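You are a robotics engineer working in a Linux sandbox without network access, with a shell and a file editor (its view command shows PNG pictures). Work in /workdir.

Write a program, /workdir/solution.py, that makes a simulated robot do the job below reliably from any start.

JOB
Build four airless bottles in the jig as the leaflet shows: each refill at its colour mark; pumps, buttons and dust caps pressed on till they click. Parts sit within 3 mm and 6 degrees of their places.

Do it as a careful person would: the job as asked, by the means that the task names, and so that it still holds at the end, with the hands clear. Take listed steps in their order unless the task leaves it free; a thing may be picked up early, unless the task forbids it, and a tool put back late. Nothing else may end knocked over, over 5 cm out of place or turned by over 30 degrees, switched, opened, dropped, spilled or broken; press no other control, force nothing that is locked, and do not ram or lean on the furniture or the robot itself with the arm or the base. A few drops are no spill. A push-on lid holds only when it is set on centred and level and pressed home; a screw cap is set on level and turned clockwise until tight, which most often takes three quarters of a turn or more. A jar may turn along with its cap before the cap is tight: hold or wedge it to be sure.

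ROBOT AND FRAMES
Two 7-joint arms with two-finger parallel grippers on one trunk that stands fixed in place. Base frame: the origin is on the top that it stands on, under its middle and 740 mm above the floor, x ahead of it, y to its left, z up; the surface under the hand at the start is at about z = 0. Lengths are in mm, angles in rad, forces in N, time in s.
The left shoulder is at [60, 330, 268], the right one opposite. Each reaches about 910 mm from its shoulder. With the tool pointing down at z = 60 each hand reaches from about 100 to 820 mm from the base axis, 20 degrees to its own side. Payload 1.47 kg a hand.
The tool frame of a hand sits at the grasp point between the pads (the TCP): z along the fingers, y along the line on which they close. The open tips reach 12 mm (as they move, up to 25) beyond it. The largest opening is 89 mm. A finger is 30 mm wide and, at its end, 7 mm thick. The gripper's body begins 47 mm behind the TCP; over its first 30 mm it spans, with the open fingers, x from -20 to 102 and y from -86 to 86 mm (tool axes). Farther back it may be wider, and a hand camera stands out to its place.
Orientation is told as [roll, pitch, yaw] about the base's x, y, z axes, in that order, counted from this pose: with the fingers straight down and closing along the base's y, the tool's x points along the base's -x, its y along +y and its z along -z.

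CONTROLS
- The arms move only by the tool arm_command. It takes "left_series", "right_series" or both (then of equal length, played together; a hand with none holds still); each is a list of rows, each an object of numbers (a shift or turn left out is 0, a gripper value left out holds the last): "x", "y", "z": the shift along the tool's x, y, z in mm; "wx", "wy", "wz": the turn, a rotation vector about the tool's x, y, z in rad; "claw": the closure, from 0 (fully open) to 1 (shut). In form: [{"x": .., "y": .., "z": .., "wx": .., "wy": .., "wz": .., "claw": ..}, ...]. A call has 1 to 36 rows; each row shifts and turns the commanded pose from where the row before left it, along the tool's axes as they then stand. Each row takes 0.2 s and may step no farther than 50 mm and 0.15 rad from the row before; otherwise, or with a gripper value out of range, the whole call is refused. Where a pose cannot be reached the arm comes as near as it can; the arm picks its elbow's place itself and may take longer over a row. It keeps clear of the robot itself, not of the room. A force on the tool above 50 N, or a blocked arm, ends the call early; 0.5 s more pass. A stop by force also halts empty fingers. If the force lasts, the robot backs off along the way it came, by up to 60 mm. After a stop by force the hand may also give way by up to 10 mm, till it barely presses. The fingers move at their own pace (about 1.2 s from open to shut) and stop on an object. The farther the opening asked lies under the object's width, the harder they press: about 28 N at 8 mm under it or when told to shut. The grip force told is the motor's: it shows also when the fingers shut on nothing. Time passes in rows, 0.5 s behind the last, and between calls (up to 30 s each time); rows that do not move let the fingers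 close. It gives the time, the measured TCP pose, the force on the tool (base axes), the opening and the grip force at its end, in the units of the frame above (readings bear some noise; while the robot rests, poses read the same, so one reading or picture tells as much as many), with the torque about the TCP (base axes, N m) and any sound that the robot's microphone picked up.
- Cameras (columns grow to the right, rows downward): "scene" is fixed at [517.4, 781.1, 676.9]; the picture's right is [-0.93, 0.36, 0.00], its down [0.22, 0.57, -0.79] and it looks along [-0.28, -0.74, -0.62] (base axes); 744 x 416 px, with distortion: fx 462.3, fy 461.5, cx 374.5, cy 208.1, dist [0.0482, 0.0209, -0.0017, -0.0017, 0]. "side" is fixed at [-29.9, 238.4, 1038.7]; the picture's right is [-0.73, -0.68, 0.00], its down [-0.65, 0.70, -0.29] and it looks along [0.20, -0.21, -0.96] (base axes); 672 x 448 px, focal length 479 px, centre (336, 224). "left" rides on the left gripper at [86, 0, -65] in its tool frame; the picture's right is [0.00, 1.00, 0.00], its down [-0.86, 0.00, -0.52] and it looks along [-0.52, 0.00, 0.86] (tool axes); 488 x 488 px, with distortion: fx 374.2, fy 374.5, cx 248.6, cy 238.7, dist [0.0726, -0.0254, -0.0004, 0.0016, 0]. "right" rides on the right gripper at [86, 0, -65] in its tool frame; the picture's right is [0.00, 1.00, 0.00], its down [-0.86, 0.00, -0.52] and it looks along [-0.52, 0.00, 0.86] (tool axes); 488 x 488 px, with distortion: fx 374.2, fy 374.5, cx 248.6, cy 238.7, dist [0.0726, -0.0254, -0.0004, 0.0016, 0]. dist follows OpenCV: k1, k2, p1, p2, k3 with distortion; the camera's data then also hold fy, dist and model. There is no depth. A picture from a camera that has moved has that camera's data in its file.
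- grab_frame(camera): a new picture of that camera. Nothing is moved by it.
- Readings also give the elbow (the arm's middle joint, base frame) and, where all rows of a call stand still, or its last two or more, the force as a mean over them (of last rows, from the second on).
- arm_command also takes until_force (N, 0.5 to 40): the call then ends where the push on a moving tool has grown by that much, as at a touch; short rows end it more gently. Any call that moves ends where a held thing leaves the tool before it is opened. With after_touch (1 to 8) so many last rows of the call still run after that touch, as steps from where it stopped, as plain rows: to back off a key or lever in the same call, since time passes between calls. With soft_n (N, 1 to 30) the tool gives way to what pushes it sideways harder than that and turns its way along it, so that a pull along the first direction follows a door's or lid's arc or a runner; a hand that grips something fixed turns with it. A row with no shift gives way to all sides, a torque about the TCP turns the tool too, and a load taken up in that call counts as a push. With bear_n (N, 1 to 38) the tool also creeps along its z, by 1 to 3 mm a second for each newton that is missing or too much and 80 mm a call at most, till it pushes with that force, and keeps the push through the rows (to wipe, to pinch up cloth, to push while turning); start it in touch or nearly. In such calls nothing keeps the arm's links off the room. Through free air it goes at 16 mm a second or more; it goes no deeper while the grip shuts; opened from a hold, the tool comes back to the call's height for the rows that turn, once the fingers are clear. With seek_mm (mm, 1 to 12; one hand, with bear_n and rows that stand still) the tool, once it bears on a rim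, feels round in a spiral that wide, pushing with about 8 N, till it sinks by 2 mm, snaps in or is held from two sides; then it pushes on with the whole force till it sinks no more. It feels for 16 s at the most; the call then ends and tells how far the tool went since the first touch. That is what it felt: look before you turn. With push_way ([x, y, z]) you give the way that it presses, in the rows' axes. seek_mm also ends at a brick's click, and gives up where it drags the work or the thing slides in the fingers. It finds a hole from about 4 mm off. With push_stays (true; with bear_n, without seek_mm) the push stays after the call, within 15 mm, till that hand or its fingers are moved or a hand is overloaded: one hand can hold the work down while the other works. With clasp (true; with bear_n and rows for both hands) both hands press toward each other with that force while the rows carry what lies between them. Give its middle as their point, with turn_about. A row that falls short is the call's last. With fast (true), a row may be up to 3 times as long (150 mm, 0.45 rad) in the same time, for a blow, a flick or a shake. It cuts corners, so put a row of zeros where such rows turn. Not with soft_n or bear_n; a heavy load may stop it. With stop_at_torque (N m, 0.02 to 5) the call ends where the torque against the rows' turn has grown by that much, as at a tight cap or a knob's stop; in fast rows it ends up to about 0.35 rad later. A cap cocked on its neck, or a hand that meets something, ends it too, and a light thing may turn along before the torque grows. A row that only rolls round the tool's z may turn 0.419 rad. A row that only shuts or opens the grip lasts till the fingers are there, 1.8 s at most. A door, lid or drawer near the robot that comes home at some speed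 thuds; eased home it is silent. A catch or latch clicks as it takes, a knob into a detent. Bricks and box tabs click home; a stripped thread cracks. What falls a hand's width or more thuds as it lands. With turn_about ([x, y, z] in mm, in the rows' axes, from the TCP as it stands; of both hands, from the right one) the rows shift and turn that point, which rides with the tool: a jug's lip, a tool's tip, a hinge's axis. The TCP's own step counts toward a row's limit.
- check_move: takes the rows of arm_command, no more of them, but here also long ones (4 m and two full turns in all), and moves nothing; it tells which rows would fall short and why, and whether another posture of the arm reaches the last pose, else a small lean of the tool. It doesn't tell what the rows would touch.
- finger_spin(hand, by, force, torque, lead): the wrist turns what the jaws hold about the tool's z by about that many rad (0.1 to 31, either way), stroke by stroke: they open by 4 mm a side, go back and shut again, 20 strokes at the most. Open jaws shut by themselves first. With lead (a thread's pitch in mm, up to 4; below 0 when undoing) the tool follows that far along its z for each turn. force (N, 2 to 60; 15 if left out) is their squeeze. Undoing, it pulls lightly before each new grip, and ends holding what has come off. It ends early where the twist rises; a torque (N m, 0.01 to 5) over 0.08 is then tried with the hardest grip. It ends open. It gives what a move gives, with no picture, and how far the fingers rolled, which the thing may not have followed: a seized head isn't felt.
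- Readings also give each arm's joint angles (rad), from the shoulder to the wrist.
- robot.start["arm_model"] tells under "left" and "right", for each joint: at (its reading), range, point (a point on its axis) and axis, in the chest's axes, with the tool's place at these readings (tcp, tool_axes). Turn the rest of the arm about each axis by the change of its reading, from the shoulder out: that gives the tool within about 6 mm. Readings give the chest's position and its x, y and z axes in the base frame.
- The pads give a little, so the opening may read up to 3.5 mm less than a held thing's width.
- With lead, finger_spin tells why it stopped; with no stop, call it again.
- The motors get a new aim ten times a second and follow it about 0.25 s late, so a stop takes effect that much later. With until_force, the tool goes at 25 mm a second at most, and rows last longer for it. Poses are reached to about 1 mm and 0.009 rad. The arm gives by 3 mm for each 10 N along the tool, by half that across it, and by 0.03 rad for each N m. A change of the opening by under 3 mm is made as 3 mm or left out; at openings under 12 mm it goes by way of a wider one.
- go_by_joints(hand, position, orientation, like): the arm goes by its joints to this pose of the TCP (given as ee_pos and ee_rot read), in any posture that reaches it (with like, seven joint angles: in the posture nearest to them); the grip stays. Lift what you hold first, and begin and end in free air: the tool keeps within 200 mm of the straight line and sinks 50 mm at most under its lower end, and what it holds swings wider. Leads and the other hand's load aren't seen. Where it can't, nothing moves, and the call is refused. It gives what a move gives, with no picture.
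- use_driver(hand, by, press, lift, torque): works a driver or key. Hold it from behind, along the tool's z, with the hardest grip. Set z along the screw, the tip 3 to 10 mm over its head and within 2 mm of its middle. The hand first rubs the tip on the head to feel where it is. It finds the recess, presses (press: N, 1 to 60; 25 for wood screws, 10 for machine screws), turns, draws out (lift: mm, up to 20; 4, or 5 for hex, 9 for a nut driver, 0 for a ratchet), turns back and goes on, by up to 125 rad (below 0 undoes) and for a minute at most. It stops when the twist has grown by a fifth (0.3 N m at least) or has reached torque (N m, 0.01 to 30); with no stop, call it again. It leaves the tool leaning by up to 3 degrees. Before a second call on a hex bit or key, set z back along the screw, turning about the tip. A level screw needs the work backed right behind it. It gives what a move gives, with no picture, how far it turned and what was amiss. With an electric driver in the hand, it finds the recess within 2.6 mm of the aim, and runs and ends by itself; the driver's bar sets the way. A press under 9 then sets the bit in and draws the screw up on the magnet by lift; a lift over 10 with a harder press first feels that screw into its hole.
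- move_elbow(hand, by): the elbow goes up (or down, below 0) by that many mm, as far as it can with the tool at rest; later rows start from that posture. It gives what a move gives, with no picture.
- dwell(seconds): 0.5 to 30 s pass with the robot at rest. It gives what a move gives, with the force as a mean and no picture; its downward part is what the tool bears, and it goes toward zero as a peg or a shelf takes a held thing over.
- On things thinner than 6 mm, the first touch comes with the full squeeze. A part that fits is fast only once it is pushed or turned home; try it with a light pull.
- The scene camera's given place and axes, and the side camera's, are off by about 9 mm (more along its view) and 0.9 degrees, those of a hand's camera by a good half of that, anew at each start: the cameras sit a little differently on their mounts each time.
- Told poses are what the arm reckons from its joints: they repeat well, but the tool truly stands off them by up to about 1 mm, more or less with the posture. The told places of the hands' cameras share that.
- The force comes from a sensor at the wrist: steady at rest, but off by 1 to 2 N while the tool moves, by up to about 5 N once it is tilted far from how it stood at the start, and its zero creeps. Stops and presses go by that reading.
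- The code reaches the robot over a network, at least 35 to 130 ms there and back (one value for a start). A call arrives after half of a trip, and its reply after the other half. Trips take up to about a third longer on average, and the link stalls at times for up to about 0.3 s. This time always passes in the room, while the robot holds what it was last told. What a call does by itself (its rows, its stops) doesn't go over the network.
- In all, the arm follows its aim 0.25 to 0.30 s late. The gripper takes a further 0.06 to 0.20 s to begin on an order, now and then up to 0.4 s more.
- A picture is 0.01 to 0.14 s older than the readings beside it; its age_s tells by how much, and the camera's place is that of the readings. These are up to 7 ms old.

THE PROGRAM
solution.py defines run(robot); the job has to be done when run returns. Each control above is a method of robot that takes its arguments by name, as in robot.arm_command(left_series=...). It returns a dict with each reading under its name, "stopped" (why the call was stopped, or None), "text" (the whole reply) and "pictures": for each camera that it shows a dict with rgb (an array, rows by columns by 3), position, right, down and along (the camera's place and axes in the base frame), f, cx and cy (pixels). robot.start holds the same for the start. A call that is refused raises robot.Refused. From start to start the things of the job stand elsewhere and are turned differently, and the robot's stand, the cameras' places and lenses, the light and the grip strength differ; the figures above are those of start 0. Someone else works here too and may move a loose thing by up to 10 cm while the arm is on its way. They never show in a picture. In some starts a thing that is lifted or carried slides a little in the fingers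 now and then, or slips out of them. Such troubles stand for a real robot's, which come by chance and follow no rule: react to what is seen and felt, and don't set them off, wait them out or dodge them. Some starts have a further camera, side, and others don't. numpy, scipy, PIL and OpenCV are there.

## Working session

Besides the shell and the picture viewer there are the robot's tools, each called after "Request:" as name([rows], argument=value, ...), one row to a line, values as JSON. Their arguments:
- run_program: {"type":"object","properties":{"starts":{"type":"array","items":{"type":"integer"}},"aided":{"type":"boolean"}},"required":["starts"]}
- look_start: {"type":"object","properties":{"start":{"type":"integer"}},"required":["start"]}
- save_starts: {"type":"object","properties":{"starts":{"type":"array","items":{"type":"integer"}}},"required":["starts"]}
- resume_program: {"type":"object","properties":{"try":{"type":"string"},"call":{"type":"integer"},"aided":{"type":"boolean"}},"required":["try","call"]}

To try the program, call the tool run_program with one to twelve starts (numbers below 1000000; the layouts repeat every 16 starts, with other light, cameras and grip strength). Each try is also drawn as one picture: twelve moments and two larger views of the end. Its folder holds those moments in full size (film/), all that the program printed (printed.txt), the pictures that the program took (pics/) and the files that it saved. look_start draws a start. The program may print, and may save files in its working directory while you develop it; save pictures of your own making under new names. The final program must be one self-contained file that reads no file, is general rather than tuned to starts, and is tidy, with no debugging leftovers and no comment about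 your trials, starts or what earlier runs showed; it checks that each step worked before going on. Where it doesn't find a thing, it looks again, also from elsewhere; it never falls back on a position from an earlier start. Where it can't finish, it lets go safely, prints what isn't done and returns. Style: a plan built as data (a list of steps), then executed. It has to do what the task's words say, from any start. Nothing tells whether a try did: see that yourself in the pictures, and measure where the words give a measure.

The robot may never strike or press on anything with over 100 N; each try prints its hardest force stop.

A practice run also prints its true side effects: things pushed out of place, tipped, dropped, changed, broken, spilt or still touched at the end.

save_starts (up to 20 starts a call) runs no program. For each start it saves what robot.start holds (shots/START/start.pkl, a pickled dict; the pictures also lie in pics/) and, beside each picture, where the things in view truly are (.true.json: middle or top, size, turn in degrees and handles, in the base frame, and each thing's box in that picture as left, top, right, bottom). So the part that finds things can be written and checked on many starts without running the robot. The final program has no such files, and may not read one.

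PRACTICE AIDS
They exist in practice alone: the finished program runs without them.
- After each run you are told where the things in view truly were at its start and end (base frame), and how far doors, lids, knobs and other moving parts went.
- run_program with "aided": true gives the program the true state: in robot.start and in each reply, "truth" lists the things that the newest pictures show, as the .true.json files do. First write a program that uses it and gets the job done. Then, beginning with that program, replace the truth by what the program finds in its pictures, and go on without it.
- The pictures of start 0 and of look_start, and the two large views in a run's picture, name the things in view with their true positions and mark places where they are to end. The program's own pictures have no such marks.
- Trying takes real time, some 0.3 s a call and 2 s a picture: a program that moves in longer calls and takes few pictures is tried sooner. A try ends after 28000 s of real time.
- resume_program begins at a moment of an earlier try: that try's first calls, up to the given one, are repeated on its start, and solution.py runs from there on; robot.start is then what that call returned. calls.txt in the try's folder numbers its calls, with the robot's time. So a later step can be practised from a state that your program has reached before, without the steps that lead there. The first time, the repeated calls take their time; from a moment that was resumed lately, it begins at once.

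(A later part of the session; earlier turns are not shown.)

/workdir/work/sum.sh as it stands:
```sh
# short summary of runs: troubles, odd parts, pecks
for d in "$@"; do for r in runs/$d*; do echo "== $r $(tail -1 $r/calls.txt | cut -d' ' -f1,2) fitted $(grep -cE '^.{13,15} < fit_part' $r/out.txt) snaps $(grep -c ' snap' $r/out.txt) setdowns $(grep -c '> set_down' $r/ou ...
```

Request:
run_program(starts=[36,39,42,47,77,37])

```text
start 36: the program ran to its end; ended at 2596 s after 1933 calls; force stops 0; side effects: none; picture: runs/030_start36/film.png
truly, at the start (base frame, mm): outer shell middle [207.0, 111.0, 47.0], turned 131.0 degrees; serum refill middle [406.0, 364.0, 50.0], turned -146.0 degrees; outer shell middle [431.0, 97.0, 47.0], turned -60.0 degrees; serum refill middle [229.0, 441.0, 50.0], turned -34.0 degrees; outer shell middle [385.0, 272.0, 47.0], turned 118.0 degrees; serum refill middle [497.0, 395.0, 50.0], turned 38.0 degrees; outer shell middle [271.0, 306.0, 47.0], turned 168.0 degrees; serum refill middle [343.0, 393.0, 50.0], turned 44.0 degrees; airless pump middle [207.0, -228.0, 28.0], turned 22.0 degrees; push button middle [208.0, -61.0, 19.0], turned -55.0 degrees; dust cap middle [217.0, -299.0, 27.0], turned 116.0 degrees; airless pump middle [453.0, 175.0, 28.0], turned -157.0 degrees; push button middle [363.0, -282.0, 19.0], turned -179.0 degrees; dust cap middle [364.0, -228.0, 27.0], turned 28.0 degrees; airless pump middle [380.0, 164.0, 28.0], turned 7.0 degrees; push button middle [284.0, -115.0, 19.0], turned -33.0 degrees
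truly, at the end (base frame, mm): outer shell middle [290.0, 27.0, 53.0], turned 116.0 degrees; serum refill middle [290.0, 213.0, 60.0], turned -164.0 degrees; outer shell middle [290.0, 89.0, 53.0], turned -89.0 degrees; serum refill middle [291.0, 149.0, 60.0], turned 110.0 degrees; outer shell middle [291.0, 150.0, 53.0], turned 132.0 degrees; serum refill middle [290.0, 88.0, 60.0], turned 7.0 degrees; outer shell middle [291.0, 213.0, 53.0], turned 149.0 degrees; serum refill middle [290.0, 27.0, 60.0], turned -22.0 degrees; airless pump middle [207.0, -228.0, 28.0], turned 22.0 degrees; push button middle [208.0, -61.0, 19.0], turned -55.0 degrees; dust cap middle [217.0, -299.0, 27.0], turned 116.0 degrees; airless pump middle [290.0, 89.0, 108.0], turned 173.0 degrees; push button middle [363.0, -282.0, 19.0], turned -179.0 degrees; dust cap middle [364.0, -228.0, 27.0], turned 28.0 degrees; airless pump middle [290.0, 27.0, 108.0], turned -68.0 degrees; push button middle [284.0, -115.0, 19.0], turned -33.0 degrees
fit the refill of bottle 3: the left arm was stopped in row 5 (left hand): the held thing left the tool; the commanded pose is now the measured one
fit the refill of bottle 3: something is in the way of the refill
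fit the refill of bottle 3: something is in the way of the refill
fit the refill of bottle 3: the left arm was stopped (left hand): the held thing left the tool; the commanded pose is now the measured one
fit the refill of bottle 3: the refill doesn't go in
fit the pump of bottle 3: the pump doesn't go in
fit the pump of bottle 3: the pump doesn't go in
fit the pump of bottle 3: the pump doesn't go in
fit the pump of bottle 3: the pump doesn't go in
fit the pump of bottle 3: the pump doesn't go in
fit the pump of bottle 3: the pump is not where it was seen
Not done: fit the pump of bottle 3; fit the pump of bottle 4; fit the button of bottle 1; fit the button of bottle 2; fit the button of bottle 3; fit the button of bottle 4; fit the dust cap of bottle 1; fit the dust cap of bottle 2; fit the dust cap of bottle 3; fit the dust cap of bottle 4

start 39: the program ran to its end; ended at 969 s after 700 calls; force stops 0; side effects: none; picture: runs/030_start39/film.png
truly, at the start (base frame, mm): outer shell middle [166.0, 124.0, 37.0], turned 12.0 degrees; serum refill middle [395.0, 326.0, 50.0], turned 83.0 degrees; outer shell middle [302.0, 180.0, 47.0], turned -80.0 degrees; serum refill middle [204.0, 282.0, 50.0], turned 123.0 degrees; outer shell middle [458.0, -3.0, 47.0], turned -66.0 degrees; serum refill middle [447.0, 316.0, 50.0], turned 12.0 degrees; outer shell middle [413.0, 237.0, 47.0], turned -81.0 degrees; serum refill middle [340.0, 287.0, 50.0], turned -49.0 degrees; airless pump middle [175.0, 23.0, 24.0], turned 71.0 degrees; push button middle [220.0, -311.0, 19.0], turned 69.0 degrees; dust cap middle [211.0, -370.0, 27.0], turned -86.0 degrees; airless pump middle [469.0, 85.0, 28.0], turned 104.0 degrees; push button middle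 [358.0, -395.0, 19.0], turned -104.0 degrees; dust cap middle [488.0, -365.0, 27.0], turned 70.0 degrees; airless pump middle [433.0, -73.0, 28.0], turned 36.0 degrees; push button middle [428.0, -261.0, 19.0], turned -157.0 degrees
truly, at the end (base frame, mm): outer shell middle [289.0, -11.0, 53.0], turned -1.0 degrees; serum refill middle [291.0, 115.0, 60.0], turned 68.0 degrees; outer shell middle [290.0, 52.0, 53.0], turned -81.0 degrees; serum refill middle [290.0, 52.0, 60.0], turned 156.0 degrees; outer shell middle [290.0, -72.0, 53.0], turned -98.0 degrees; serum refill middle [290.0, -11.0, 60.0], turned -77.0 degrees; outer shell middle [290.0, 114.0, 53.0], turned -110.0 degrees; serum refill middle [290.0, -71.0, 60.0], turned -96.0 degrees; airless pump middle [290.0, 114.0, 108.0], turned 132.0 degrees; push button middle [289.0, -11.0, 128.0], turned -88.0 degrees; dust cap middle [290.0, 52.0, 125.0], turned 75.0 degrees; airless pump middle [289.0, -11.0, 108.0], turned 74.0 degrees; push button middle [290.0, 52.0, 128.0], turned -89.0 degrees; dust cap middle [290.0, 114.0, 125.0], turned 145.0 degrees; airless pump middle [290.0, -72.0, 108.0], turned 65.0 degrees; push button middle [290.0, -72.0, 128.0], turned -92.0 degrees

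start 42: the program ran to its end; ended at 1200 s after 775 calls; force stops 0; side effects: none; picture: runs/030_start42/film.png
truly, at the start (base frame, mm): outer shell middle [206.0, -45.0, 47.0], turned 180.0 degrees; serum refill middle [430.0, 312.0, 50.0], turned 48.0 degrees; outer shell middle [290.0, 227.0, 47.0], turned -29.0 degrees; serum refill middle [275.0, 333.0, 50.0], turned 54.0 degrees; outer shell middle [293.0, 176.0, 47.0], turned 180.0 degrees; serum refill middle [479.0, 316.0, 50.0], turned -40.0 degrees; outer shell middle [374.0, 35.0, 47.0], turned -31.0 degrees; serum refill middle [356.0, 318.0, 50.0], turned -120.0 degrees; airless pump middle [173.0, -119.0, 23.0], turned 0.0 degrees; push button middle [176.0, -366.0, 13.0], turned 101.0 degrees; dust cap middle [205.0, -228.0, 27.0], turned -21.0 degrees; airless pump middle [484.0, -31.0, 28.0], turned -174.0 degrees; push button middle [294.0, -240.0, 19.0], turned -168.0 degrees; dust cap middle [452.0, -323.0, 27.0], turned 146.0 degrees; airless pump middle [463.0, -86.0, 28.0], turned -90.0 degrees; push button middle [299.0, -380.0, 19.0], turned -25.0 degrees
truly, at the end (base frame, mm): outer shell middle [290.0, -72.0, 53.0], turned 136.0 degrees; serum refill middle [290.0, 114.0, 60.0], turned 0.0 degrees; outer shell middle [290.0, 113.0, 53.0], turned 30.0 degrees; serum refill middle [291.0, 52.0, 60.0], turned 8.0 degrees; outer shell middle [290.0, 51.0, 53.0], turned 179.0 degrees; serum refill middle [290.0, -11.0, 60.0], turned -36.0 degrees; outer shell middle [289.0, -11.0, 53.0], turned 24.0 degrees; serum refill middle [290.0, -72.0, 60.0], turned -178.0 degrees; airless pump middle [290.0, 113.0, 108.0], turned 61.0 degrees; push button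 middle [290.0, 113.0, 128.0], turned -88.0 degrees; dust cap middle [290.0, -72.0, 125.0], turned -6.0 degrees; airless pump middle [290.0, 51.0, 108.0], turned 171.0 degrees; push button middle [290.0, -72.0, 128.0], turned -89.0 degrees; dust cap middle [290.0, 51.0, 125.0], turned 161.0 degrees; airless pump middle [289.0, -11.0, 108.0], turned -75.0 degrees; push button middle [290.0, 51.0, 128.0], turned -89.0 degrees

start 47: the program ran to its end; ended at 1280 s after 870 calls; force stops 0; side effects: none; picture: runs/030_start47/film.png
truly, at the start (base frame, mm): outer shell middle [108.0, 50.0, 37.0], turned 159.0 degrees; serum refill middle [320.0, 275.0, 50.0], turned 153.0 degrees; outer shell middle [385.0, 35.0, 47.0], turned 156.0 degrees; serum refill middle [211.0, 292.0, 50.0], turned -83.0 degrees; outer shell middle [321.0, -104.0, 47.0], turned -59.0 degrees; serum refill middle [456.0, 290.0, 50.0], turned 103.0 degrees; outer shell middle [244.0, 144.0, 47.0], turned 8.0 degrees; serum refill middle [274.0, 245.0, 50.0], turned -90.0 degrees; airless pump middle [150.0, -10.0, 28.0], turned -53.0 degrees; push button middle [160.0, -277.0, 19.0], turned 42.0 degrees; dust cap middle [161.0, -81.0, 27.0], turned 110.0 degrees; airless pump middle [405.0, -209.0, 28.0], turned 133.0 degrees; push button middle [355.0, -450.0, 19.0], turned 107.0 degrees; dust cap middle [264.0, -387.0, 27.0], turned -160.0 degrees; airless pump middle [436.0, -129.0, 28.0], turned -21.0 degrees; push button middle [352.0, -343.0, 19.0], turned 12.0 degrees
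truly, at the end (base frame, mm): outer shell middle [240.0, -61.0, 53.0], turned -172.0 degrees; serum refill middle [240.0, 65.0, 60.0], turned 126.0 degrees; outer shell middle [240.0, 2.0, 53.0], turned 139.0 degrees; serum refill middle [240.0, 2.0, 60.0], turned -83.0 degrees; outer shell middle [240.0, -123.0, 53.0], turned -44.0 degrees; serum refill middle [240.0, -61.0, 60.0], turned -3.0 degrees; outer shell middle [240.0, 64.0, 53.0], turned 97.0 degrees; serum refill middle [240.0, -123.0, 60.0], turned -134.0 degrees; airless pump middle [240.0, -123.0, 108.0], turned -36.0 degrees; push button middle [240.0, -123.0, 128.0], turned -90.0 degrees; dust cap middle [240.0, -123.0, 125.0], turned 34.0 degrees; airless pump middle [240.0, 64.0, 108.0], turned 132.0 degrees; push button middle [240.0, 64.0, 128.0], turned -91.0 degrees; dust cap middle [240.0, 2.0, 125.0], turned -160.0 degrees; airless pump middle [240.0, 2.0, 108.0], turned -22.0 degrees; push button middle [240.0, 2.0, 128.0], turned -91.0 degrees
fit the shell of bottle 3: the right arm was stopped in row 5 (right hand): the held thing left the tool; the commanded pose is now the measured one
fit the button of bottle 3: the right arm was stopped (right hand): the held thing left the tool; the commanded pose is now the measured one

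start 77: the program ran to its end; ended at 2254 s after 1464 calls; force stops 0; side effects: none; picture: runs/030_start77/film.png
truly, at the start (base frame, mm): outer shell middle [159.0, 212.0, 47.0], turned -34.0 degrees; serum refill middle [360.0, 448.0, 50.0], turned 28.0 degrees; outer shell middle [344.0, 116.0, 47.0], turned 35.0 degrees; serum refill middle [97.0, 413.0, 13.0], turned 93.0 degrees; outer shell middle [309.0, 239.0, 47.0], turned 55.0 degrees; serum refill middle [440.0, 449.0, 50.0], turned 79.0 degrees; outer shell middle [239.0, 348.0, 47.0], turned -22.0 degrees; serum refill middle [265.0, 419.0, 50.0], turned -87.0 degrees; airless pump middle [207.0, -46.0, 28.0], turned -52.0 degrees; push button middle [113.0, 53.0, 9.0], turned 116.0 degrees; dust cap middle [118.0, -173.0, 17.0], turned 149.0 degrees; airless pump middle [341.0, 61.0, 28.0], turned -89.0 degrees; push button middle [411.0, -73.0, 19.0], turned -95.0 degrees; dust cap middle [230.0, -232.0, 27.0], turned 170.0 degrees; airless pump middle [428.0, 272.0, 28.0], turned 171.0 degrees; push button middle [415.0, -224.0, 19.0], turned 161.0 degrees
truly, at the end (base frame, mm): outer shell middle [241.0, 139.0, 53.0], turned -123.0 degrees; serum refill middle [240.0, 264.0, 60.0], turned 16.0 degrees; outer shell middle [240.0, 77.0, 53.0], turned 25.0 degrees; serum refill middle [240.0, 201.0, 60.0], turned 59.0 degrees; outer shell middle [240.0, 201.0, 53.0], turned 55.0 degrees; serum refill middle [241.0, 139.0, 60.0], turned 22.0 degrees; outer shell middle [240.0, 263.0, 53.0], turned -4.0 degrees; serum refill middle [239.0, 77.0, 60.0], turned -111.0 degrees; airless pump middle [359.0, 96.0, 28.0], turned -158.0 degrees; push button middle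 [113.0, 53.0, 9.0], turned 116.0 degrees; dust cap middle [118.0, -173.0, 17.0], turned 149.0 degrees; airless pump middle [360.0, 206.0, 28.0], turned 16.0 degrees; push button middle [411.0, -73.0, 19.0], turned -95.0 degrees; dust cap middle [230.0, -232.0, 27.0], turned 170.0 degrees; airless pump middle [428.0, 272.0, 28.0], turned 171.0 degrees; push button middle [415.0, -224.0, 19.0], turned 161.0 degrees
fit the pump of bottle 1: the pump doesn't go in
fit the pump of bottle 1: the pump doesn't go in
fit the pump of bottle 1: the pump doesn't go in
fit the pump of bottle 1: the pump doesn't go in
fit the pump of bottle 1: the right arm was stopped (right hand): the arm was blocked (forearm on something outside); the commanded pose is now the measured one
fit the pump of bottle 1: the pump doesn't go in
Not done: fit the pump of bottle 1; fit the pump of bottle 2; fit the pump of bottle 3; fit the pump of bottle 4; fit the button of bottle 1; fit the button of bottle 2; fit the button of bottle 3; fit the button of bottle 4; fit the dust cap of bottle 1; fit the dust cap of bottle 2; fit the dust cap of bottle 3; fit the dust cap of bottle 4

start 37: the program ran to its end; ended at 1169 s after 851 calls; force stops 0; side effects: none; picture: runs/030_start37/film.png
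truly, at the start (base frame, mm): outer shell middle [204.0, 471.0, 47.0], turned -65.0 degrees; serum refill middle [404.0, 360.0, 50.0], turned -79.0 degrees; outer shell middle [402.0, 107.0, 47.0], turned -91.0 degrees; serum refill middle [235.0, 363.0, 50.0], turned 87.0 degrees; outer shell middle [460.0, 118.0, 47.0], turned -112.0 degrees; serum refill middle [556.0, 358.0, 13.0], turned -92.0 degrees; outer shell middle [445.0, 26.0, 47.0], turned 171.0 degrees; serum refill middle [316.0, 406.0, 50.0], turned -169.0 degrees; airless pump middle [170.0, -203.0, 18.0], turned -72.0 degrees; push button middle [190.0, -52.0, 19.0], turned 60.0 degrees; dust cap middle [164.0, -127.0, 17.0], turned -90.0 degrees; airless pump middle [282.0, -63.0, 28.0], turned 33.0 degrees; push button middle [369.0, -200.0, 19.0], turned -178.0 degrees; dust cap middle [375.0, -153.0, 27.0], turned -165.0 degrees; airless pump middle [355.0, 200.0, 28.0], turned 95.0 degrees; push button middle [442.0, -154.0, 19.0], turned 37.0 degrees
truly, at the end (base frame, mm): outer shell middle [290.0, 212.0, 53.0], turned -110.0 degrees; serum refill middle [290.0, 212.0, 60.0], turned -109.0 degrees; outer shell middle [290.0, 27.0, 53.0], turned -76.0 degrees; serum refill middle [290.0, 151.0, 60.0], turned 57.0 degrees; outer shell middle [290.0, 151.0, 53.0], turned -112.0 degrees; serum refill middle [290.0, 88.0, 60.0], turned 89.0 degrees; outer shell middle [290.0, 89.0, 53.0], turned 165.0 degrees; serum refill middle [289.0, 26.0, 60.0], turned 99.0 degrees; airless pump middle [290.0, 212.0, 108.0], turned 48.0 degrees; push button middle [290.0, 27.0, 128.0], turned -89.0 degrees; dust cap middle [290.0, 151.0, 125.0], turned -53.0 degrees; airless pump middle [290.0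, 27.0, 108.0], turned 48.0 degrees; push button middle [290.0, 151.0, 128.0], turned -88.0 degrees; dust cap middle [290.0, 27.0, 125.0], turned -150.0 degrees; airless pump middle [290.0, 89.0, 108.0], turned 66.0 degrees; push button middle [290.0, 89.0, 128.0], turned -91.0 degrees
```

```bash
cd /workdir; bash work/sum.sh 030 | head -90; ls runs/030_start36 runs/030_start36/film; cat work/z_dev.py
```

```text
== runs/030_start36 1933 2595.8 fitted 11 snaps 2 setdowns 9 refused 0
[ 234 367.2] ! the left arm was the held thing left the tool
[ 323 494.1] ! something is in the way of the refill 
[ 324 501.5] > put_aside left
[ 329 514.0] > put_aside left
[ 416 638.0] ! the left arm was stopped (left hand): the held thing left the tool
[ 622 899.1] ! the refill doesn't go in 
[ 623 906.5] > put_aside left
[ 802 1152.2] < feel_way_in [1.7 2.22 0. ] 0.5s
[ 815 1173.1] < press_home True 0.2s
[1018 1413.5] ! the pump doesn't go in 
[1019 1420.9] > put_aside left
[1226 1681.6] ! the pump doesn't go in 
[1227 1689.1] > put_aside left
[1432 1941.9] ! the pump doesn't go in 
[1433 1949.3] > put_aside left
[1637 2201.0] ! the pump doesn't go in 
[1638 2208.4] > put_aside left
[1845 2464.3] ! the pump doesn't go in 
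[1846 2471.7] > put_aside left
[1931 2591.4] ! the pump is not where it was seen 
== runs/030_start37 850 1168.6 fitted 20 snaps 12 setdowns 4 refused 1
[ 202 305.1] < press_home True 0.2s
[ 430 619.3] < feel_way_in [-0.47 1.74 0. ] 0.3s
[ 464 657.8] < feel_way_in [-0.66 0.61 0. ] 0.1s
== runs/030_start39 696 968.8 fitted 20 snaps 12 setdowns 1 refused 4
[ 166 254.5] < press_home True 0.2s
[ 385 564.9] < feel_way_in [-0.89 -0.16 0. ] 0.1s
[ 655 914.8] < feel_way_in [ 0.08 -0.9 0. ] 0.1s
== runs/030_start42 775 1200.3 fitted 20 snaps 12 setdowns 2 refused 0
[ 137 212.2] < press_home True 0.2s
[ 167 265.3] < press_home True 0.2s
[ 759 1182.7] < feel_way_in [0.9 0. 0. ] 0.0s
== runs/030_start47 869 1280.4 fitted 22 snaps 12 setdowns 1 refused 1
[ 127 200.4] ! the right arm was the held thing left the tool
[ 587 896.7] ! the right arm was stopped (right hand): the held thing left the tool
[ 758 1138.5] < feel_way_in [0.9 0. 0. ] 0.0s
[ 792 1181.2] < feel_way_in [0.9 0. 0. ] 0.0s
[ 827 1226.1] < feel_way_in [0.9 0. 0. ] 0.0s
== runs/030_start77 1464 2253.7 fitted 8 snaps 0 setdowns 7 refused 0
[ 176 279.2] < feel_way_in [ 0.08 -0.9 0. ] 0.1s
[ 273 458.2] ! pick NoWay the left arm fell short of its aim 
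[ 283 501.7] ! pick NoWay the left arm fell short of its aim 
[ 293 545.4] ! pick NoWay the left arm fell short of its aim 
[ 520 881.8] ! the pump doesn't go in 
[ 521 889.3] > put_aside left
[ 734 1197.4] ! the pump doesn't go in 
[ 735 1204.8] > put_aside left
[ 948 1504.3] ! the pump doesn't go in 
[ 949 1511.7] > put_aside left
[1168 1813.6] ! the pump doesn't go in 
[1169 1821.1] > put_aside left
[1249 1955.2] . r 0 [ 217.4 -148. 533.9] F [-0.3 0. -0.3] w 50.5 stopped (right hand): the arm was blocked (forearm on something o
[1447 2222.3] ! the pump doesn't go in 
[1448 2229.7] > put_aside left
runs/030_start36:
calls.txt
film
film.png
go.pkl
log.pkl
out.txt
pics
printed.txt
solution.py

runs/030_start36/film:
00_0s.png
01_50s.png
02_127s.png
03_258s.png
04_396s.png
05_607s.png
06_833s.png
07_1030s.png
08_1269s.png
09_1732s.png
10_2133s.png
11_2596s.png


# ---- development logging (not part of the final program)
import pickle, time, traceback, sys
_GO = []
_LOG, _OUT, _N, _RIG = [], open('out.txt', 'w'), [0], []
np.set_printoptions(suppress=True, precision=2, linewidth=200)
def P(*x): print(f"[{_N[0]:4d} {_RIG[0].state['t'] if _RIG else 0:6.1f}]", *x, file=_OUT, flush=True)
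def _pk(p): return None if p is None else (SHAPES.index(p.shape), p.foot.copy(), p.axis.copy(), p.colour, p.score)
def _d(x):
    if isinstance(x, Part): return f"{x.shape.name}{x.centre.round(1)}{'' if x.axis[2] > .9999 else x.axis.round(3)}{x.colour or ''}({x.score:.2f}{np.round(x.evidence, 1) if hasattr(x, 'evidence') else ''})"
    if isinstance(x, Arm): return x.hand
    if isinstance(x, Move): return f"Move({x.arm.hand} {_d(x.part)} -> {_d(x.goal)} pitch {np.degrees(angle(x.at_pick[:3, 2], -UP)):.0f} open {x.opening} toolz {(x.part.frame @ x.at_pick)[:3, 2]})"
    if isinstance(x, Shape): return x.name
    if isinstance(x, (list, tuple)): return '[' + ' '.join(_d(y) for y in x if not isinstance(y, View)) + ']'
    if isinstance(x, np.ndarray) and x.size < 8: return str(x.round(2))
    if isinstance(x, (bool, int, str, np.bool_)) or x is None: return str(x)
    if isinstance(x, Trouble): return str(x)
    if isinstance(x, float): return f'{x:.2f}'
    return ''
_call = Rig.call
def _logged(self, control, **a):
    if not _RIG: _RIG.append(self)
    try: r = _call(self, control, **a); _N[0] += 1
    except self.robot.Refused as e:
        P('REFUSED', control, e, {h: x.posture for h, x in self.arms.items()}, a.get('hand'), np.array(a.get('like', 0)), np.array(a.get('position', 0))); raise
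    h = a.get('hand') or a.get('camera') or ('left' if 'left_series' in a else 'right')
    if control == 'grab_frame' and h in self.arms:
        W = self.world; stack = [f.name for f in traceback.extract_stack() if not f.name.startswith(('_', '<'))]
        _LOG.append(dict(n=_N[0], hand=h, stack=stack[-6:], state={k: v for k, v in self.state.items() if k not in ('pictures', 'text')},
            cam={k: v for k, v in r['pictures'][h].items() if k != 'rgb'}, held=_pk(self.arms[h].held), loose=[_pk(p) for p in W.loose], fitted=[_pk(p) for p in W.fitted]))
    elif control == 'go_by_joints' and not r['stopped']: _GO.append((_N[0], h, a['like'], r[h + '_joint angles']))
    else:
        if control == 'go_by_joints': P('GO STOPPED', np.array(a['like']), np.array(r[h + '_joint angles']), r[h + '_elbow'])
        arm = self.arms[h]; rows = a.get(h + '_series', [])
        P('      .', h[0], len(rows), {k: v for k, v in a.items() if k in ('until_force', 'bear_n', 'seek_mm')} or '', arm.tool[:3, 3].round(1), 'F', arm.reading('ft_force').round(1), 'w', arm.opening, r.get('heard', ''), (r['stopped'] or '')[:110],
          ' '.join(l for l in r['text'].split('\n') if not l.startswith(('left_', 'right', 't:', 'chest', 'left j', 'stopped', 'taken', 'heard')))[:200])
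    return r
Rig.call = _logged
_DEPTH = [0]
def _trace(name):
    f = globals()[name]
    def _g(*a, **k):
        t = time.process_time(); P(' ' * _DEPTH[0] + '>', name, *[_d(x) for x in a]); _DEPTH[0] += 1
        try: r = f(*a, **k)
        except Exception as e:
            _DEPTH[0] -= 1; P(' ' * _DEPTH[0] + '!', name, type(e).__name__, e, '' if isinstance(e, Trouble) else traceback.format_exc()); raise
        _DEPTH[0] -= 1
        extra = ''
        if name == 'measure_hold': extra = _d(a[0].held)
        if name == 'confirm': extra = _d(a[1])
        if name == 'review': extra = _d([p for p in a[0].world.loose if np.linalg.norm(p.centre - a[1]) < 45])
        if name in ('take_stock',): extra = '\n' + '\n'.join('        ' + _d(p) for p in sorted(a[0].world.loose, key=lambda p: SHAPES.index(p.shape)))
        P(' ' * _DEPTH[0] + '<', name, _d(r), extra, f'{time.process_time() - t:.1f}s'); return r
    globals()[name] = _g
for _name in 'measure_workplace take_stock review find_parts choose_move pick confirm measure_hold aim insert push set_down press_home fit_part fit_part_after_mishap check_seat search_jig find_on_jig check_bottles find_on_seat feel_way_in put_aside look_round nozzle_in with_nozzle_to_mark'.split():
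    if _name in globals(): _trace(_name)
_run = run
def run(robot):
    try: _run(robot)
    except Exception: P(traceback.format_exc()); print(traceback.format_exc()[-300:])
    R = _RIG[0]; W = R.world
    pickle.dump((_LOG, (W.mat_low, W.mat_high, W.jig, W.leaflet, W.colours), {h: (a.mount, a.slack) for h, a in R.arms.items()}), open('log.pkl', 'wb'))
    pickle.dump(_GO, open('go.pkl', 'wb'))
```

```bash
cd /workdir && cat src/a_head.py src/g_find.py
```

```text
"""Build four airless bottles in the jig, in the leaflet's order.

The hand cameras are calibrated on the jig and find the loose parts from above. The plan is a list
of steps, one for each part; a step finds the part again, stands it up if need be, carries it to its
bottle, seats it and checks the result. Lengths are in mm, angles in rad, forces in N, and poses
are 4 x 4 matrices in the base frame.
"""
import itertools
import math
from collections.abc import Callable
from contextlib import suppress
from dataclasses import dataclass, field
from functools import lru_cache

import cv2
import numpy as np
from scipy import ndimage, optimize
from scipy.spatial.transform import Rotation

HANDS = ("left", "right")
EX, EY, UP = np.eye(3)


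class Trouble(Exception):
    """Something did not work out; the step may be tried again."""


class NoWay(Trouble):
    """The arm could not get where it was to go; it has touched nothing."""


# ------------------------------------------------------------------------------------ geometry

def unit(v):
    v = np.asarray(v, float)
    return v / np.maximum(np.linalg.norm(v, axis=-1, keepdims=True), 1e-12)


def turn(rotvec):
    return Rotation.from_rotvec(rotvec).as_matrix()


def rotvec(matrix):
    return Rotation.from_matrix(matrix).as_rotvec()


def pose(axes=np.eye(3), origin=(0, 0, 0)):
    out = np.eye(4)
    out[:3, :3], out[:3, 3] = axes, origin
    return out


def moved(frame, shift):
    return pose(frame[:3, :3], frame[:3, 3] + shift)


def place(frame, points):
    return np.asarray(points, float) @ frame[:3, :3].T + frame[:3, 3]


def inverse(frame):
    return pose(frame[:3, :3].T, -frame[:3, :3].T @ frame[:3, 3])


def between(a, b, share):
    """The pose that lies this share of the way from a to b."""
    return pose(a[:3, :3] @ turn(share * rotvec(a[:3, :3].T @ b[:3, :3])), a[:3, 3] + share * (b[:3, 3] - a[:3, 3]))


def angle(a, b):
    return math.acos(np.clip(unit(a) @ unit(b), -1, 1))


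def swing(a, b):
    """The smallest rotation that takes direction a to direction b."""
    axis = np.cross(a, b)
    return turn(angle(a, b) * unit(axis if np.linalg.norm(axis) > 1e-9 else across(a)[0]))


def across(axis):
    """Two unit vectors at right angles to the axis and to each other."""
    u = unit(np.cross(axis, EX if abs(axis[0]) < 0.8 else EY))
    return u, np.cross(axis, u)


FINGERS_DOWN = np.diag([-1.0, 1.0, -1.0])


def tool_axes(yaw, tilt=0.0):
    """Fingers down, turned by yaw, then tilted about the closing line (above 0 lifts the camera's side)."""
    return turn(yaw * UP) @ turn(tilt * EY) @ FINGERS_DOWN


# --------------------------------------------------------------------------------- finding the parts

CELL = 2.0
PALE_ON_MAT, PALE_ON_TABLE = np.array([1.5, -4, -2]), np.array([0, 5.5, -5.5])     # how a white or clear part changes the tones


def outline_plan(shape, spacing):
    """Rows of radius, height, angle and weight for points on the shape's rims; the angle is infinite on its two flanks."""
    rows, rims = [], [(*ring, 1) for ring in shape.rings]
    for i, (radius, low, high) in enumerate(shape.bands):
        count, weight = max(1, round((high - low) / spacing)), 0.3 if i in shape.faint else 1
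        rows += [(radius, low + (k + 0.5) * (high - low) / count, side, weight) for k in range(count) for side in (-np.inf, np.inf)]
        rims += [(radius, low, weight), (radius, high, 1)]
    for radius, height, weight in rims:
        rows += [(radius, height, a, weight) for a in np.linspace(0, 2 * np.pi, round(6 * radius / spacing), endpoint=False)]
    return np.array(rows).T


def part_edges(shape, foot, axis, eye, plan):
    """Points, tangents and weights of the edges that such a part shows; foot and axis may be arrays."""
    foot, axis = foot[..., None, :], axis[..., None, :]
    radius, height, angles, plainness = plan[:, :, None]
    toward = eye - foot - dot(eye - foot, axis) * axis
    distance, flank = np.sqrt(dot(toward, toward)), np.isinf(angles)
    angles = np.where(flank, np.sign(angles) * np.arccos(np.minimum(radius / distance, 1)), angles)
    outward = np.cos(angles) * toward / distance + np.sin(angles) * np.cross(axis, toward / distance)
    points, tangents = foot + height * axis + radius * outward, np.where(flank, axis, np.cross(axis, outward))
    seen_length = np.linalg.norm(np.cross(tangents, unit(eye - points)), axis=-1)
    weights = np.where(hidden(shape, foot, axis, points, eye), 0.1 * shape.clear, 1.0) * seen_length
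    return points, tangents, weights * (plainness * ~(flank & (distance < radius)))[..., 0]


def resting_height(shape, middles, axes, world):
    """How high the middles of such parts lie when they rest on the mat or the table."""
    u = unit(np.cross(axes, [0.6, 0.8, 0.01]))
    angles = np.linspace(0, 2 * np.pi, 16, endpoint=False)[:, None, None, None]
    ring = np.cos(angles) * u + np.sin(angles) * np.cross(axes, u)
    radius, _, high = shape.bands[0]
    hull = np.concatenate([share * radius * ring + (height - shape.height / 2) * axes for share, height in (
        (1, 0), (1, high), (1, high / 2), (0.5, 0), (0.5, shape.height))])
    return (world.floor(middles + hull) - hull[..., 2]).max(0)


def grounds(world, eye, points):
    """Whether the mat, and whether the table, lies behind these points as seen from the eye."""
    top, foot = (eye + (points - eye) * (eye[2] - height) / np.maximum(eye[2] - points[..., 2:], 1) for height in (MAT_TOP, 0))
    return np.array([world.inside_mat(top) > 3, (np.maximum(world.inside_mat(top), world.inside_mat(foot)) < -4) & (world.wall_gap(foot) > 12)])


class Sighting:
    """What stands out from the bare mat and table in a view, drawn on the table's plane."""

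    def __init__(self, view, world):
        in_sight = view.on_level(list(itertools.product(*np.linspace((0, 0), view.size, 3).T)), 0)[:, :2]
        cells = floor_cells(world, in_sight.min(0), in_sight.max(0))
        unhidden, pixels = view.clear.copy(), view.project(cells)
        for box in world.boxes():
            view.paint_box(unhidden, *box, margin=3)
        tones = view.sample(view.tones, pixels)
        shown = (view.sample(unhidden, pixels) > 0) & view.shows(pixels) & (unit(view.eye - cells)[..., 2] > 0.5)
        window, coloured = np.ones((round(64 / CELL) | 1,) * 2), np.any([is_coloured(tones, colour) for colour in COLOURS], 0)
        self.view, self.corner, self.whole = view, cells[0, 0], np.zeros((*shown.shape, 2), np.float32)
        for region, paleness in zip(shown & grounds(world, view.eye, cells), (tones @ PALE_ON_MAT, tones @ PALE_ON_TABLE)):
            bare = region & ~ndimage.binary_dilation(coloured, iterations=3)
            plain = cv2.erode(np.where(bare, cv2.GaussianBlur(paleness, (0, 0), 0.7), 1e3), window)
            plain = cv2.dilate(np.where(cv2.blur(1.0 * bare, window.shape) > 0.33, plain, -1e3), window)
            region &= (plain > -1e3) | coloured
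            self.whole[region] = np.stack([np.clip((paleness - plain - 0.4) / 0.3, coloured, 1), region], -1)[region]
        self.unexplained = self.whole.copy()

    def cell_of(self, points):
        eye = self.view.eye
        return ((eye + (points - eye) * eye[2] / np.maximum(eye[2] - points[..., 2:], 1) - self.corner) / CELL)[..., 1::-1]

    def at(self, drawing, points):
        """Whether something shows at these points, and whether that can be told."""
        return np.moveaxis(self.view.sample(drawing, self.cell_of(points)), -1, 0)

    def strike_out(self, part):
        rims = np.concatenate([circle(part.at(h), part.axis, r + 3, 16)[0] for r, low, high in part.shape.bands for h in (low - 2, high + 2)])
        cv2.fillConvexPoly(self.unexplained, cv2.convexHull(np.round(self.cell_of(rims)).astype(np.int32)), 0)


def floor_cells(world, low=(-np.inf, -np.inf), high=(np.inf, np.inf)):
    low, high = np.clip([low, high], np.maximum(world.mat_low - 190, (-20, -np.inf)), world.mat_high + 190)
    x, y = np.meshgrid(*(np.arange(a, b + CELL, CELL) for a, b in zip(low, high)), indexing="ij")
    return np.stack([x, y, 0 * x], -1)


def lumps(sightings, cells, world):
    """Patches of cells over which the views agree that something is there."""
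    filled = 0
    for height in (10, 21):
        points = cells + (world.floor(cells) + height)[..., None] * UP
        marked, known = sum((sighting.at(sighting.unexplained, points) for sighting in sightings), np.zeros((2, *cells.shape[:2])))
        filled = np.maximum(filled, marked / (known + 0.45))
    labels, count = ndimage.label(ndimage.binary_opening(ndimage.binary_closing(filled > 0.56, np.ones((3, 3))), np.ones((4, 4))))
    return [cells[labels == i] for i in range(1, count + 1) if (labels == i).sum() * CELL ** 2 > 110]


def part_at(shape, middle, axis):
    return Part(shape, middle - axis * shape.height / 2, axis)


def standing_axes(shape, spot, world):
    return [UP] if shape.plain or shape is REFILL else [UP, -UP]


def lying_axes(shape, spot, world):
    """Directions in which such a part could lie, or lean on the mat's edge; for a plain cylinder, one of each two opposite ones."""
    count = 48 if shape.height > 50 else 20
    level = [turn(yaw * UP) @ EX for yaw in np.linspace(0, 2 * np.pi, count, endpoint=False)]
    axes = level[:count // 2] if shape.plain else level
    if abs(world.inside_mat(spot)) < shape.height / 2 + 22:
        beyond = np.r_[world.mat_low - spot[:2], spot[:2] - world.mat_high]
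        for outward in np.array([-EX, -EY, EX, EY])[abs(beyond) < shape.height / 2 + 22]:
            axes = axes + [math.cos(tilt) * UP + math.sin(tilt) * outward for tilt in (0.36, 0.5, 0.66, 0.85, -0.5, -0.9)]
            sloped = [unit(way - UP * (way @ outward) * MAT_TOP / (0.7 * shape.height)) for way in level if abs(way @ outward) > 0.4]
            axes = axes + ([way for way in sloped if way[2] > 0] if shape.plain else sloped)
    return axes


def leaning_axes(shape, spot, world):
    """Directions spread evenly all round, for a part that leans on something."""
    count = 300 if shape.height > 50 else 120
    heights, yaws = 1 - 2 * (np.arange(count) + 0.5) / count, 2.39996 * np.arange(count)
    axes = np.column_stack([np.sqrt(1 - heights ** 2) * np.cos(yaws), np.sqrt(1 - heights ** 2) * np.sin(yaws), heights])
    return axes[:count // 2] if shape.plain else axes


# The ways to rest that are searched, in turn: the axes, the spacing of the spots, and how many spots.
USUAL_RESTS = ((standing_axes, 2, 1500), (lying_axes, 3, 130))
ALL_RESTS = (*USUAL_RESTS, (leaning_axes, 4, 70))


def search(shape, middles, axes, views, spacing):
    """The poses whose edges agree best with the views; for each axis there is a row of middles with this spacing."""
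    anchor, plan = middles.mean((0, 1)), outline_plan(shape, 7)
    agreement, total = 0, 0
    for view in views:
        points, tangents, weights = part_edges(shape, anchor - axes * shape.height / 2, axes, view.eye, plan)
        pixels, normals = normals_of(view, points, tangents)
        weights = weights * view.shows(pixels)
        shifts = view.project(middles) - view.project(anchor)
        blur = max(0.9, 0.3 * spacing * view.focal[0] / np.linalg.norm(view.eye - anchor))
        field = view.sample(cv2.GaussianBlur(view.edge_field, (0, 0), blur) * (blur / 0.9) ** 0.5, pixels[:, None] + shifts[:, :, None])
        doubled = np.stack([normals[..., 0] ** 2 - normals[..., 1] ** 2, 2 * normals[..., 0] * normals[..., 1]], -1)
        agreement, total = agreement + np.einsum("asmk,amk->as", field, doubled * weights[..., None]), total + weights.sum(1)[:, None]
    scores, found = agreement / (total + 5), []
    for _ in range(2):
        a, s = np.unravel_index(scores.argmax(), scores.shape)
        found.append((scores[a, s], part_at(shape, middles[a, s], axes[a])))
        scores[(axes @ axes[a] > 0.93)[:, None] & (np.linalg.norm(middles - middles[a, s], axis=-1) < 6)] = -1
    return found


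def search_at_rest(shape, spots, axes, views, world, spacing):
    middles = np.repeat(spots[None], len(axes), 0)
    middles[..., 2] = resting_height(shape, middles, axes[:, None], world)
    return search(shape, middles, axes, views, spacing)


def visible_edges(part, view, plan, screens):
    points, tangents, weights = part_edges(part.shape, part.foot, part.axis, view.eye, plan)
    for screen in screens:
        weights = weights * np.where(screen.hides(points, view.eye), 0.3 * screen.shape.clear, 1)
    return points, tangents, weights


def screens_of(part, views, others):
    """Those of the other parts that may stand between this one and a camera."""
    lines = np.concatenate([np.linspace(part.centre, part.centre + 200 * unit(view.eye - part.centre), 14) for view in views])
    return [other for other in others if other is not part and other.gap(lines).min() < part.shape.height / 2 + 10]


def refit(part, views, spread, reaches, others=(), axes=np.eye(3)):
    """The part as it fits the views best; spread bounds its shifts along and (in 0.01 rad) its turns about the axes."""
    plan, screens = outline_plan(part.shape, 3.5), screens_of(part, views, others)

    def changed(values):
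        return part_at(part.shape, part.centre + axes @ values[:3], turn(axes @ values[3:] / 100) @ part.axis)

    def outline(view, values):
        return visible_edges(changed(values), view, plan, screens)

    values = fit_edges(views, outline, np.zeros(6), spread, reaches)
    out = changed(values)
    out.colour, out.score = part.colour, edge_match(views, outline, values)
    return out


def refit_at_rest(part, views, others):
    """The part as it fits the views best within a few mm of where it is taken to rest."""
    steps = np.arange(-4.5, 4.6, 0.75)
    axes = np.array([turn(yaw * UP) @ part.axis for yaw in ((0,) if abs(part.axis[2]) > 0.995 else (0, -0.045, 0.045, -0.09, 0.09))])
    _, near = search(part.shape, part.centre + [[(x, y, 0) for x in steps for y in steps]] * len(axes), axes, views, 0.75)[0]
    near.colour = part.colour
    spread = (5, 5, 0, 0, 0, 0) if abs(part.axis[2]) > 0.995 else (5, 5, 0.1, 0, 0, 15) if abs(part.axis[2]) < 0.04 else (5, 5, 0.7, 6, 6, 10)
    return max((refit(start, views, spread, (2.5, 1.5, 1), others) for start in (near, part)), key=lambda fit: fit.score)


def flank_tones(part, view, low, high):
    """The tones on the side of the part that faces the camera, between two heights."""
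    toward = view.eye - part.foot
    toward = unit(toward - (toward @ part.axis) * part.axis)
    radius = next(r for r, _, top in part.shape.bands if top > low)
    points = np.array([part.at(h) + radius * turn(a * part.axis) @ toward for h in np.linspace(low, high, 6) for a in (-0.5, 0, 0.5)])
    pixels = view.project(points)
    return view.sample(view.tones, pixels)[view.shows(pixels) & ~part.hides(points, view.eye)]


def appraise(part, sightings):
    """Lower a part's score as far as its surface is not what the views show, and note a refill's colour."""
    shape = part.shape
    low, high = {PUMP: (20, 25), REFILL: (8, 62)}.get(shape, (4, shape.height - 4))
    tones = np.concatenate([flank_tones(part, sighting.view, low, high) for sighting in sightings])
    shares = {colour: is_coloured(tones, colour).sum() / (len(tones) + 1) for colour in COLOURS}
    colour = max(shares, key=shares.get)
    inner = np.concatenate([circle(part.at(h), part.axis, 7, 5)[0] for h in np.linspace(low, high, 6)])
    marked, known = np.sum([sighting.at(sighting.whole, inner) for sighting in sightings], (0, 2))
    part.score *= np.interp((marked + 3) / (known + 4), (0.25, 0.8), (0.3, 1))
    part.score *= np.interp(shares[colour], (0.2, 0.6), (0.3, 1)) if shape is REFILL else np.interp(shares[colour], (0.3, 0.8), (1, 0.3))
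    part.colour = colour if shape is REFILL else None
    return part


def thinness_of_ends(part, view, world, others):
    """For each end of a clear part, how far the view suggests that it is open: through an open end one looks through one wall less."""
    inner = np.concatenate([circle(part.at(h), part.axis, r, r + 2)[0] for h in np.linspace(0, part.shape.height, 9) for r in (3, 7, 10)])
    way, pixels = inner - view.eye, view.project(inner)
    off = np.array([np.linalg.norm(view.eye - end + way * ((end - view.eye) @ part.axis / (way @ part.axis + 1e-9))[:, None], axis=1)
                    for end in (part.foot, part.at(part.shape.height))])
    through, past = off < part.shape.radius - 4.5, off > part.shape.radius + 1.5
    through &= abs(unit(way) @ part.axis) > 0.35
    sight_lines = np.linspace(inner, view.on_level(pixels, 5), 4)
    shown = view.shows(pixels) & np.all([box_gap(sight_lines, *box) > 3 for box in world.boxes()], (0, 1))
    shown &= ~np.any([other.hides(sight_lines[-1], view.eye) for other in others if other is not part], 0)
    out = np.zeros(2)
    for ground, pale in zip(shown & grounds(world, view.eye, inner), (PALE_ON_MAT, PALE_ON_TABLE)):
        paleness = view.sample(view.tones, pixels) @ pale
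        lower, upper, flank = (np.median(paleness[ground & group]) if (ground & group).sum() > 5 else np.nan
                               for group in (through[0] & past[1], through[1] & past[0], past.all(0)))
        halfway = flank - 0.17 if np.isnan(lower + upper) else (lower + upper) / 2
        out += np.nan_to_num(np.clip(halfway - np.array([lower, upper]), -0.3, 0.3))
    return out


def socket_in_ends(part, view):
    """For each end of a button, how far the view suggests that it has the dark socket."""
    out = np.zeros(2)
    for i, (end, outward) in enumerate(((part.foot, -part.axis), (part.at(part.shape.height), part.axis))):
        middle, ring = (view.project(circle(end, outward, radius, 12)[0]) for radius in (1.5, 7.5))
        if unit(view.eye - end) @ outward > 0.35 and view.shows(ring).all():
            darkness = np.median(view.sample(view.tones, ring)[:, 0]) - view.sample(view.tones, middle)[:, 0].mean()
            out[i] = np.clip(3 * (darkness - 0.08), -0.3, 0.3)
    return out


def right_way_round(part, views, world, others):
    """A plain cylinder with its lower end told from its upper one. In doubt it stands upright, or has toppled away from the mat."""
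    if not part.shape.plain:
        return part
    lower, upper = sum((thinness_of_ends(part, view, world, others) if part.shape.clear else socket_in_ends(part, view)
                        for view in views_of_spot(views, part.centre, 5)), np.zeros(2))
    outward = (world.inside_mat(part.centre - part.axis) - world.inside_mat(part.centre + part.axis)) / 2 * (world.inside_mat(part.centre) < 0)
    part.evidence = (lower, upper)
    if (upper - lower if part.shape is SHELL else lower - upper) + 0.3 * part.axis[2] + 0.25 * outward < 0:
        part.turn_over()
    return part


def views_of_spot(views, spot, count):
    seeing = [view for view in views if view.shows(view.project(spot + np.array([0 * UP, 15 * UP, 30 * UP]))).sum() > 1]
    return sorted(seeing, key=lambda view: np.linalg.norm(view.eye - spot))[:count]


def explain(lump, sightings, world, others, shapes, rests):
    """The part that accounts best for a lump, or None. What was noted there before is tried first."""
    middle = lump.mean(0)
    views = views_of_spot([sighting.view for sighting in sightings], middle + world.floor(middle) * UP, 5)
    sightings = [sighting for sighting in sightings if sighting.view in views]
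    noted = [part for part in world.loose if part not in others and np.linalg.norm(lump - part.centre * [1, 1, 0], axis=1).min() < 6]
    found = [appraise(refit_at_rest(part, views, others), sightings) for part in noted if views]
    steps = np.array([(x, y, 0) for x in (-4, 0, 4) for y in (-4, 0, 4)])
    for axes_of, spacing, count in rests:
        if not views or any(part.score > SURE for part in found):
            break
        spots = spacing * np.unique(np.round((lump[:, None] + steps).reshape(-1, 3) / spacing), axis=0)
        spots = spots[np.argsort(np.linalg.norm(spots - middle, axis=1))[:count]]
        guesses = [guess for shape in shapes for guess in search_at_rest(shape, spots, np.array(axes_of(shape, middle, world)), views, world, spacing)]
        guesses.sort(key=lambda guess: -guess[0])
        found += [appraise(refit_at_rest(part, views, others), sightings) for score, part in guesses[:5] if score > 0.6 * guesses[0][0] > 0]
    return max(found, key=lambda part: part.score, default=None)


SURE, LIKELY = 0.64, 0.42


def find_parts(views, world, known, low=(-np.inf, -np.inf), high=(np.inf, np.inf), rests=USUAL_RESTS):
    """The parts that the views show in a region besides the known ones, and the lumps that nothing accounts for."""
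    sightings = [Sighting(view, world) for view in views]
    found, fresh, rest = [], list(known), []
    for bar in (SURE, LIKELY, LIKELY, None):
        for part, sighting in itertools.product(fresh, sightings):
            sighting.strike_out(part)
        rest, fresh = lumps(sightings, floor_cells(world, low, high), world), []
        if bar is None:
            break
        best = [part for lump in rest if (part := explain(lump, sightings, world, known + found, SHAPES, rests))]
        for part in sorted(best, key=lambda part: -part.score):
            if part.score > bar and stands_apart(part, known + found + fresh):
                fresh.append(part)
        found += fresh
    return [right_way_round(part, views, world, known + found) for part in found], rest


def stands_apart(part, others):
    return all(other.gap(part.balls()[:, :3]).min() > 0.6 * part.shape.radius for other in others)


def find_on_jig(views, world, shapes):
    """A part of one of these shapes that has come to rest on the jig's top or against its side, or None."""
    sightings, others = [Sighting(view, world) for view in views], world.loose + world.fitted
    tile = np.array([(x, y, 0) for x in range(-12, 13, 3) for y in range(-12, 13, 3)])
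    middles = place(world.jig, [(x, y, 0) for x in range(-63, 50, 28) for y in range(-140, 141, 28)]) * [1, 1, 0]
    found = [explain(middle + tile, sightings, world, others, shapes, ALL_RESTS) for middle in middles]
    best = max((part for part in found if part and stands_apart(part, others)), key=lambda part: part.score, default=None)
    return right_way_round(best, views, world, others) if best and best.score > (SURE + LIKELY) / 2 else None


def find_on_seat(seat, views, world):
    """The part that the views seem to show on this seat or a little above it, or None."""
    fits = [refit(seat.carried(pose(origin=rise * UP)), views, (1.5, 1.5, 1.5, 2 + rise, 2 + rise, 0), (2.5, 1.5, 1, 1), world.fitted) for rise in (0, 3, 6, 9, 13)]
    best = max(fits, key=lambda part: part.score - 0.004 * abs(part.foot[2] - seat.foot[2]))
    return best if best.score > LIKELY else None


NOZZLE_HEIGHTS = (11.2, 11.9, 12.6)


def nozzle_in(button, view, others):
    """How dark the plainest dot is that the view shows on a button's side, and at what angle in the button's frame."""
    seen, angles = refit_at_rest(button, [view], others), np.radians(np.arange(360))
    outward = axis_turns(0, angles)[:, :, 0] @ button.frame[:3, :3].T
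    points = np.array([seen.at(height) + BUTTON.radius * outward for height in NOZZLE_HEIGHTS])
    pixels, ring = view.project(points), 3 * axis_turns(0, np.arange(4) * np.pi / 4)[:, None, None, :2, 0]
    around = (view.sample(view.tones, pixels + ring) + view.sample(view.tones, pixels - ring))[..., 0].min(0) / 2
    shown = view.shows(pixels) & (dot(unit(view.eye - points), outward)[..., 0] > 0.3) & (seen.score > LIKELY)
    for other in screens_of(button, [view], others):
        shown &= ~other.hides(points, view.eye)
    darkness = ((around - view.sample(view.tones, pixels)[..., 0]) * shown).max(0)
    return darkness.max(), angles[darkness.argmax()]
```

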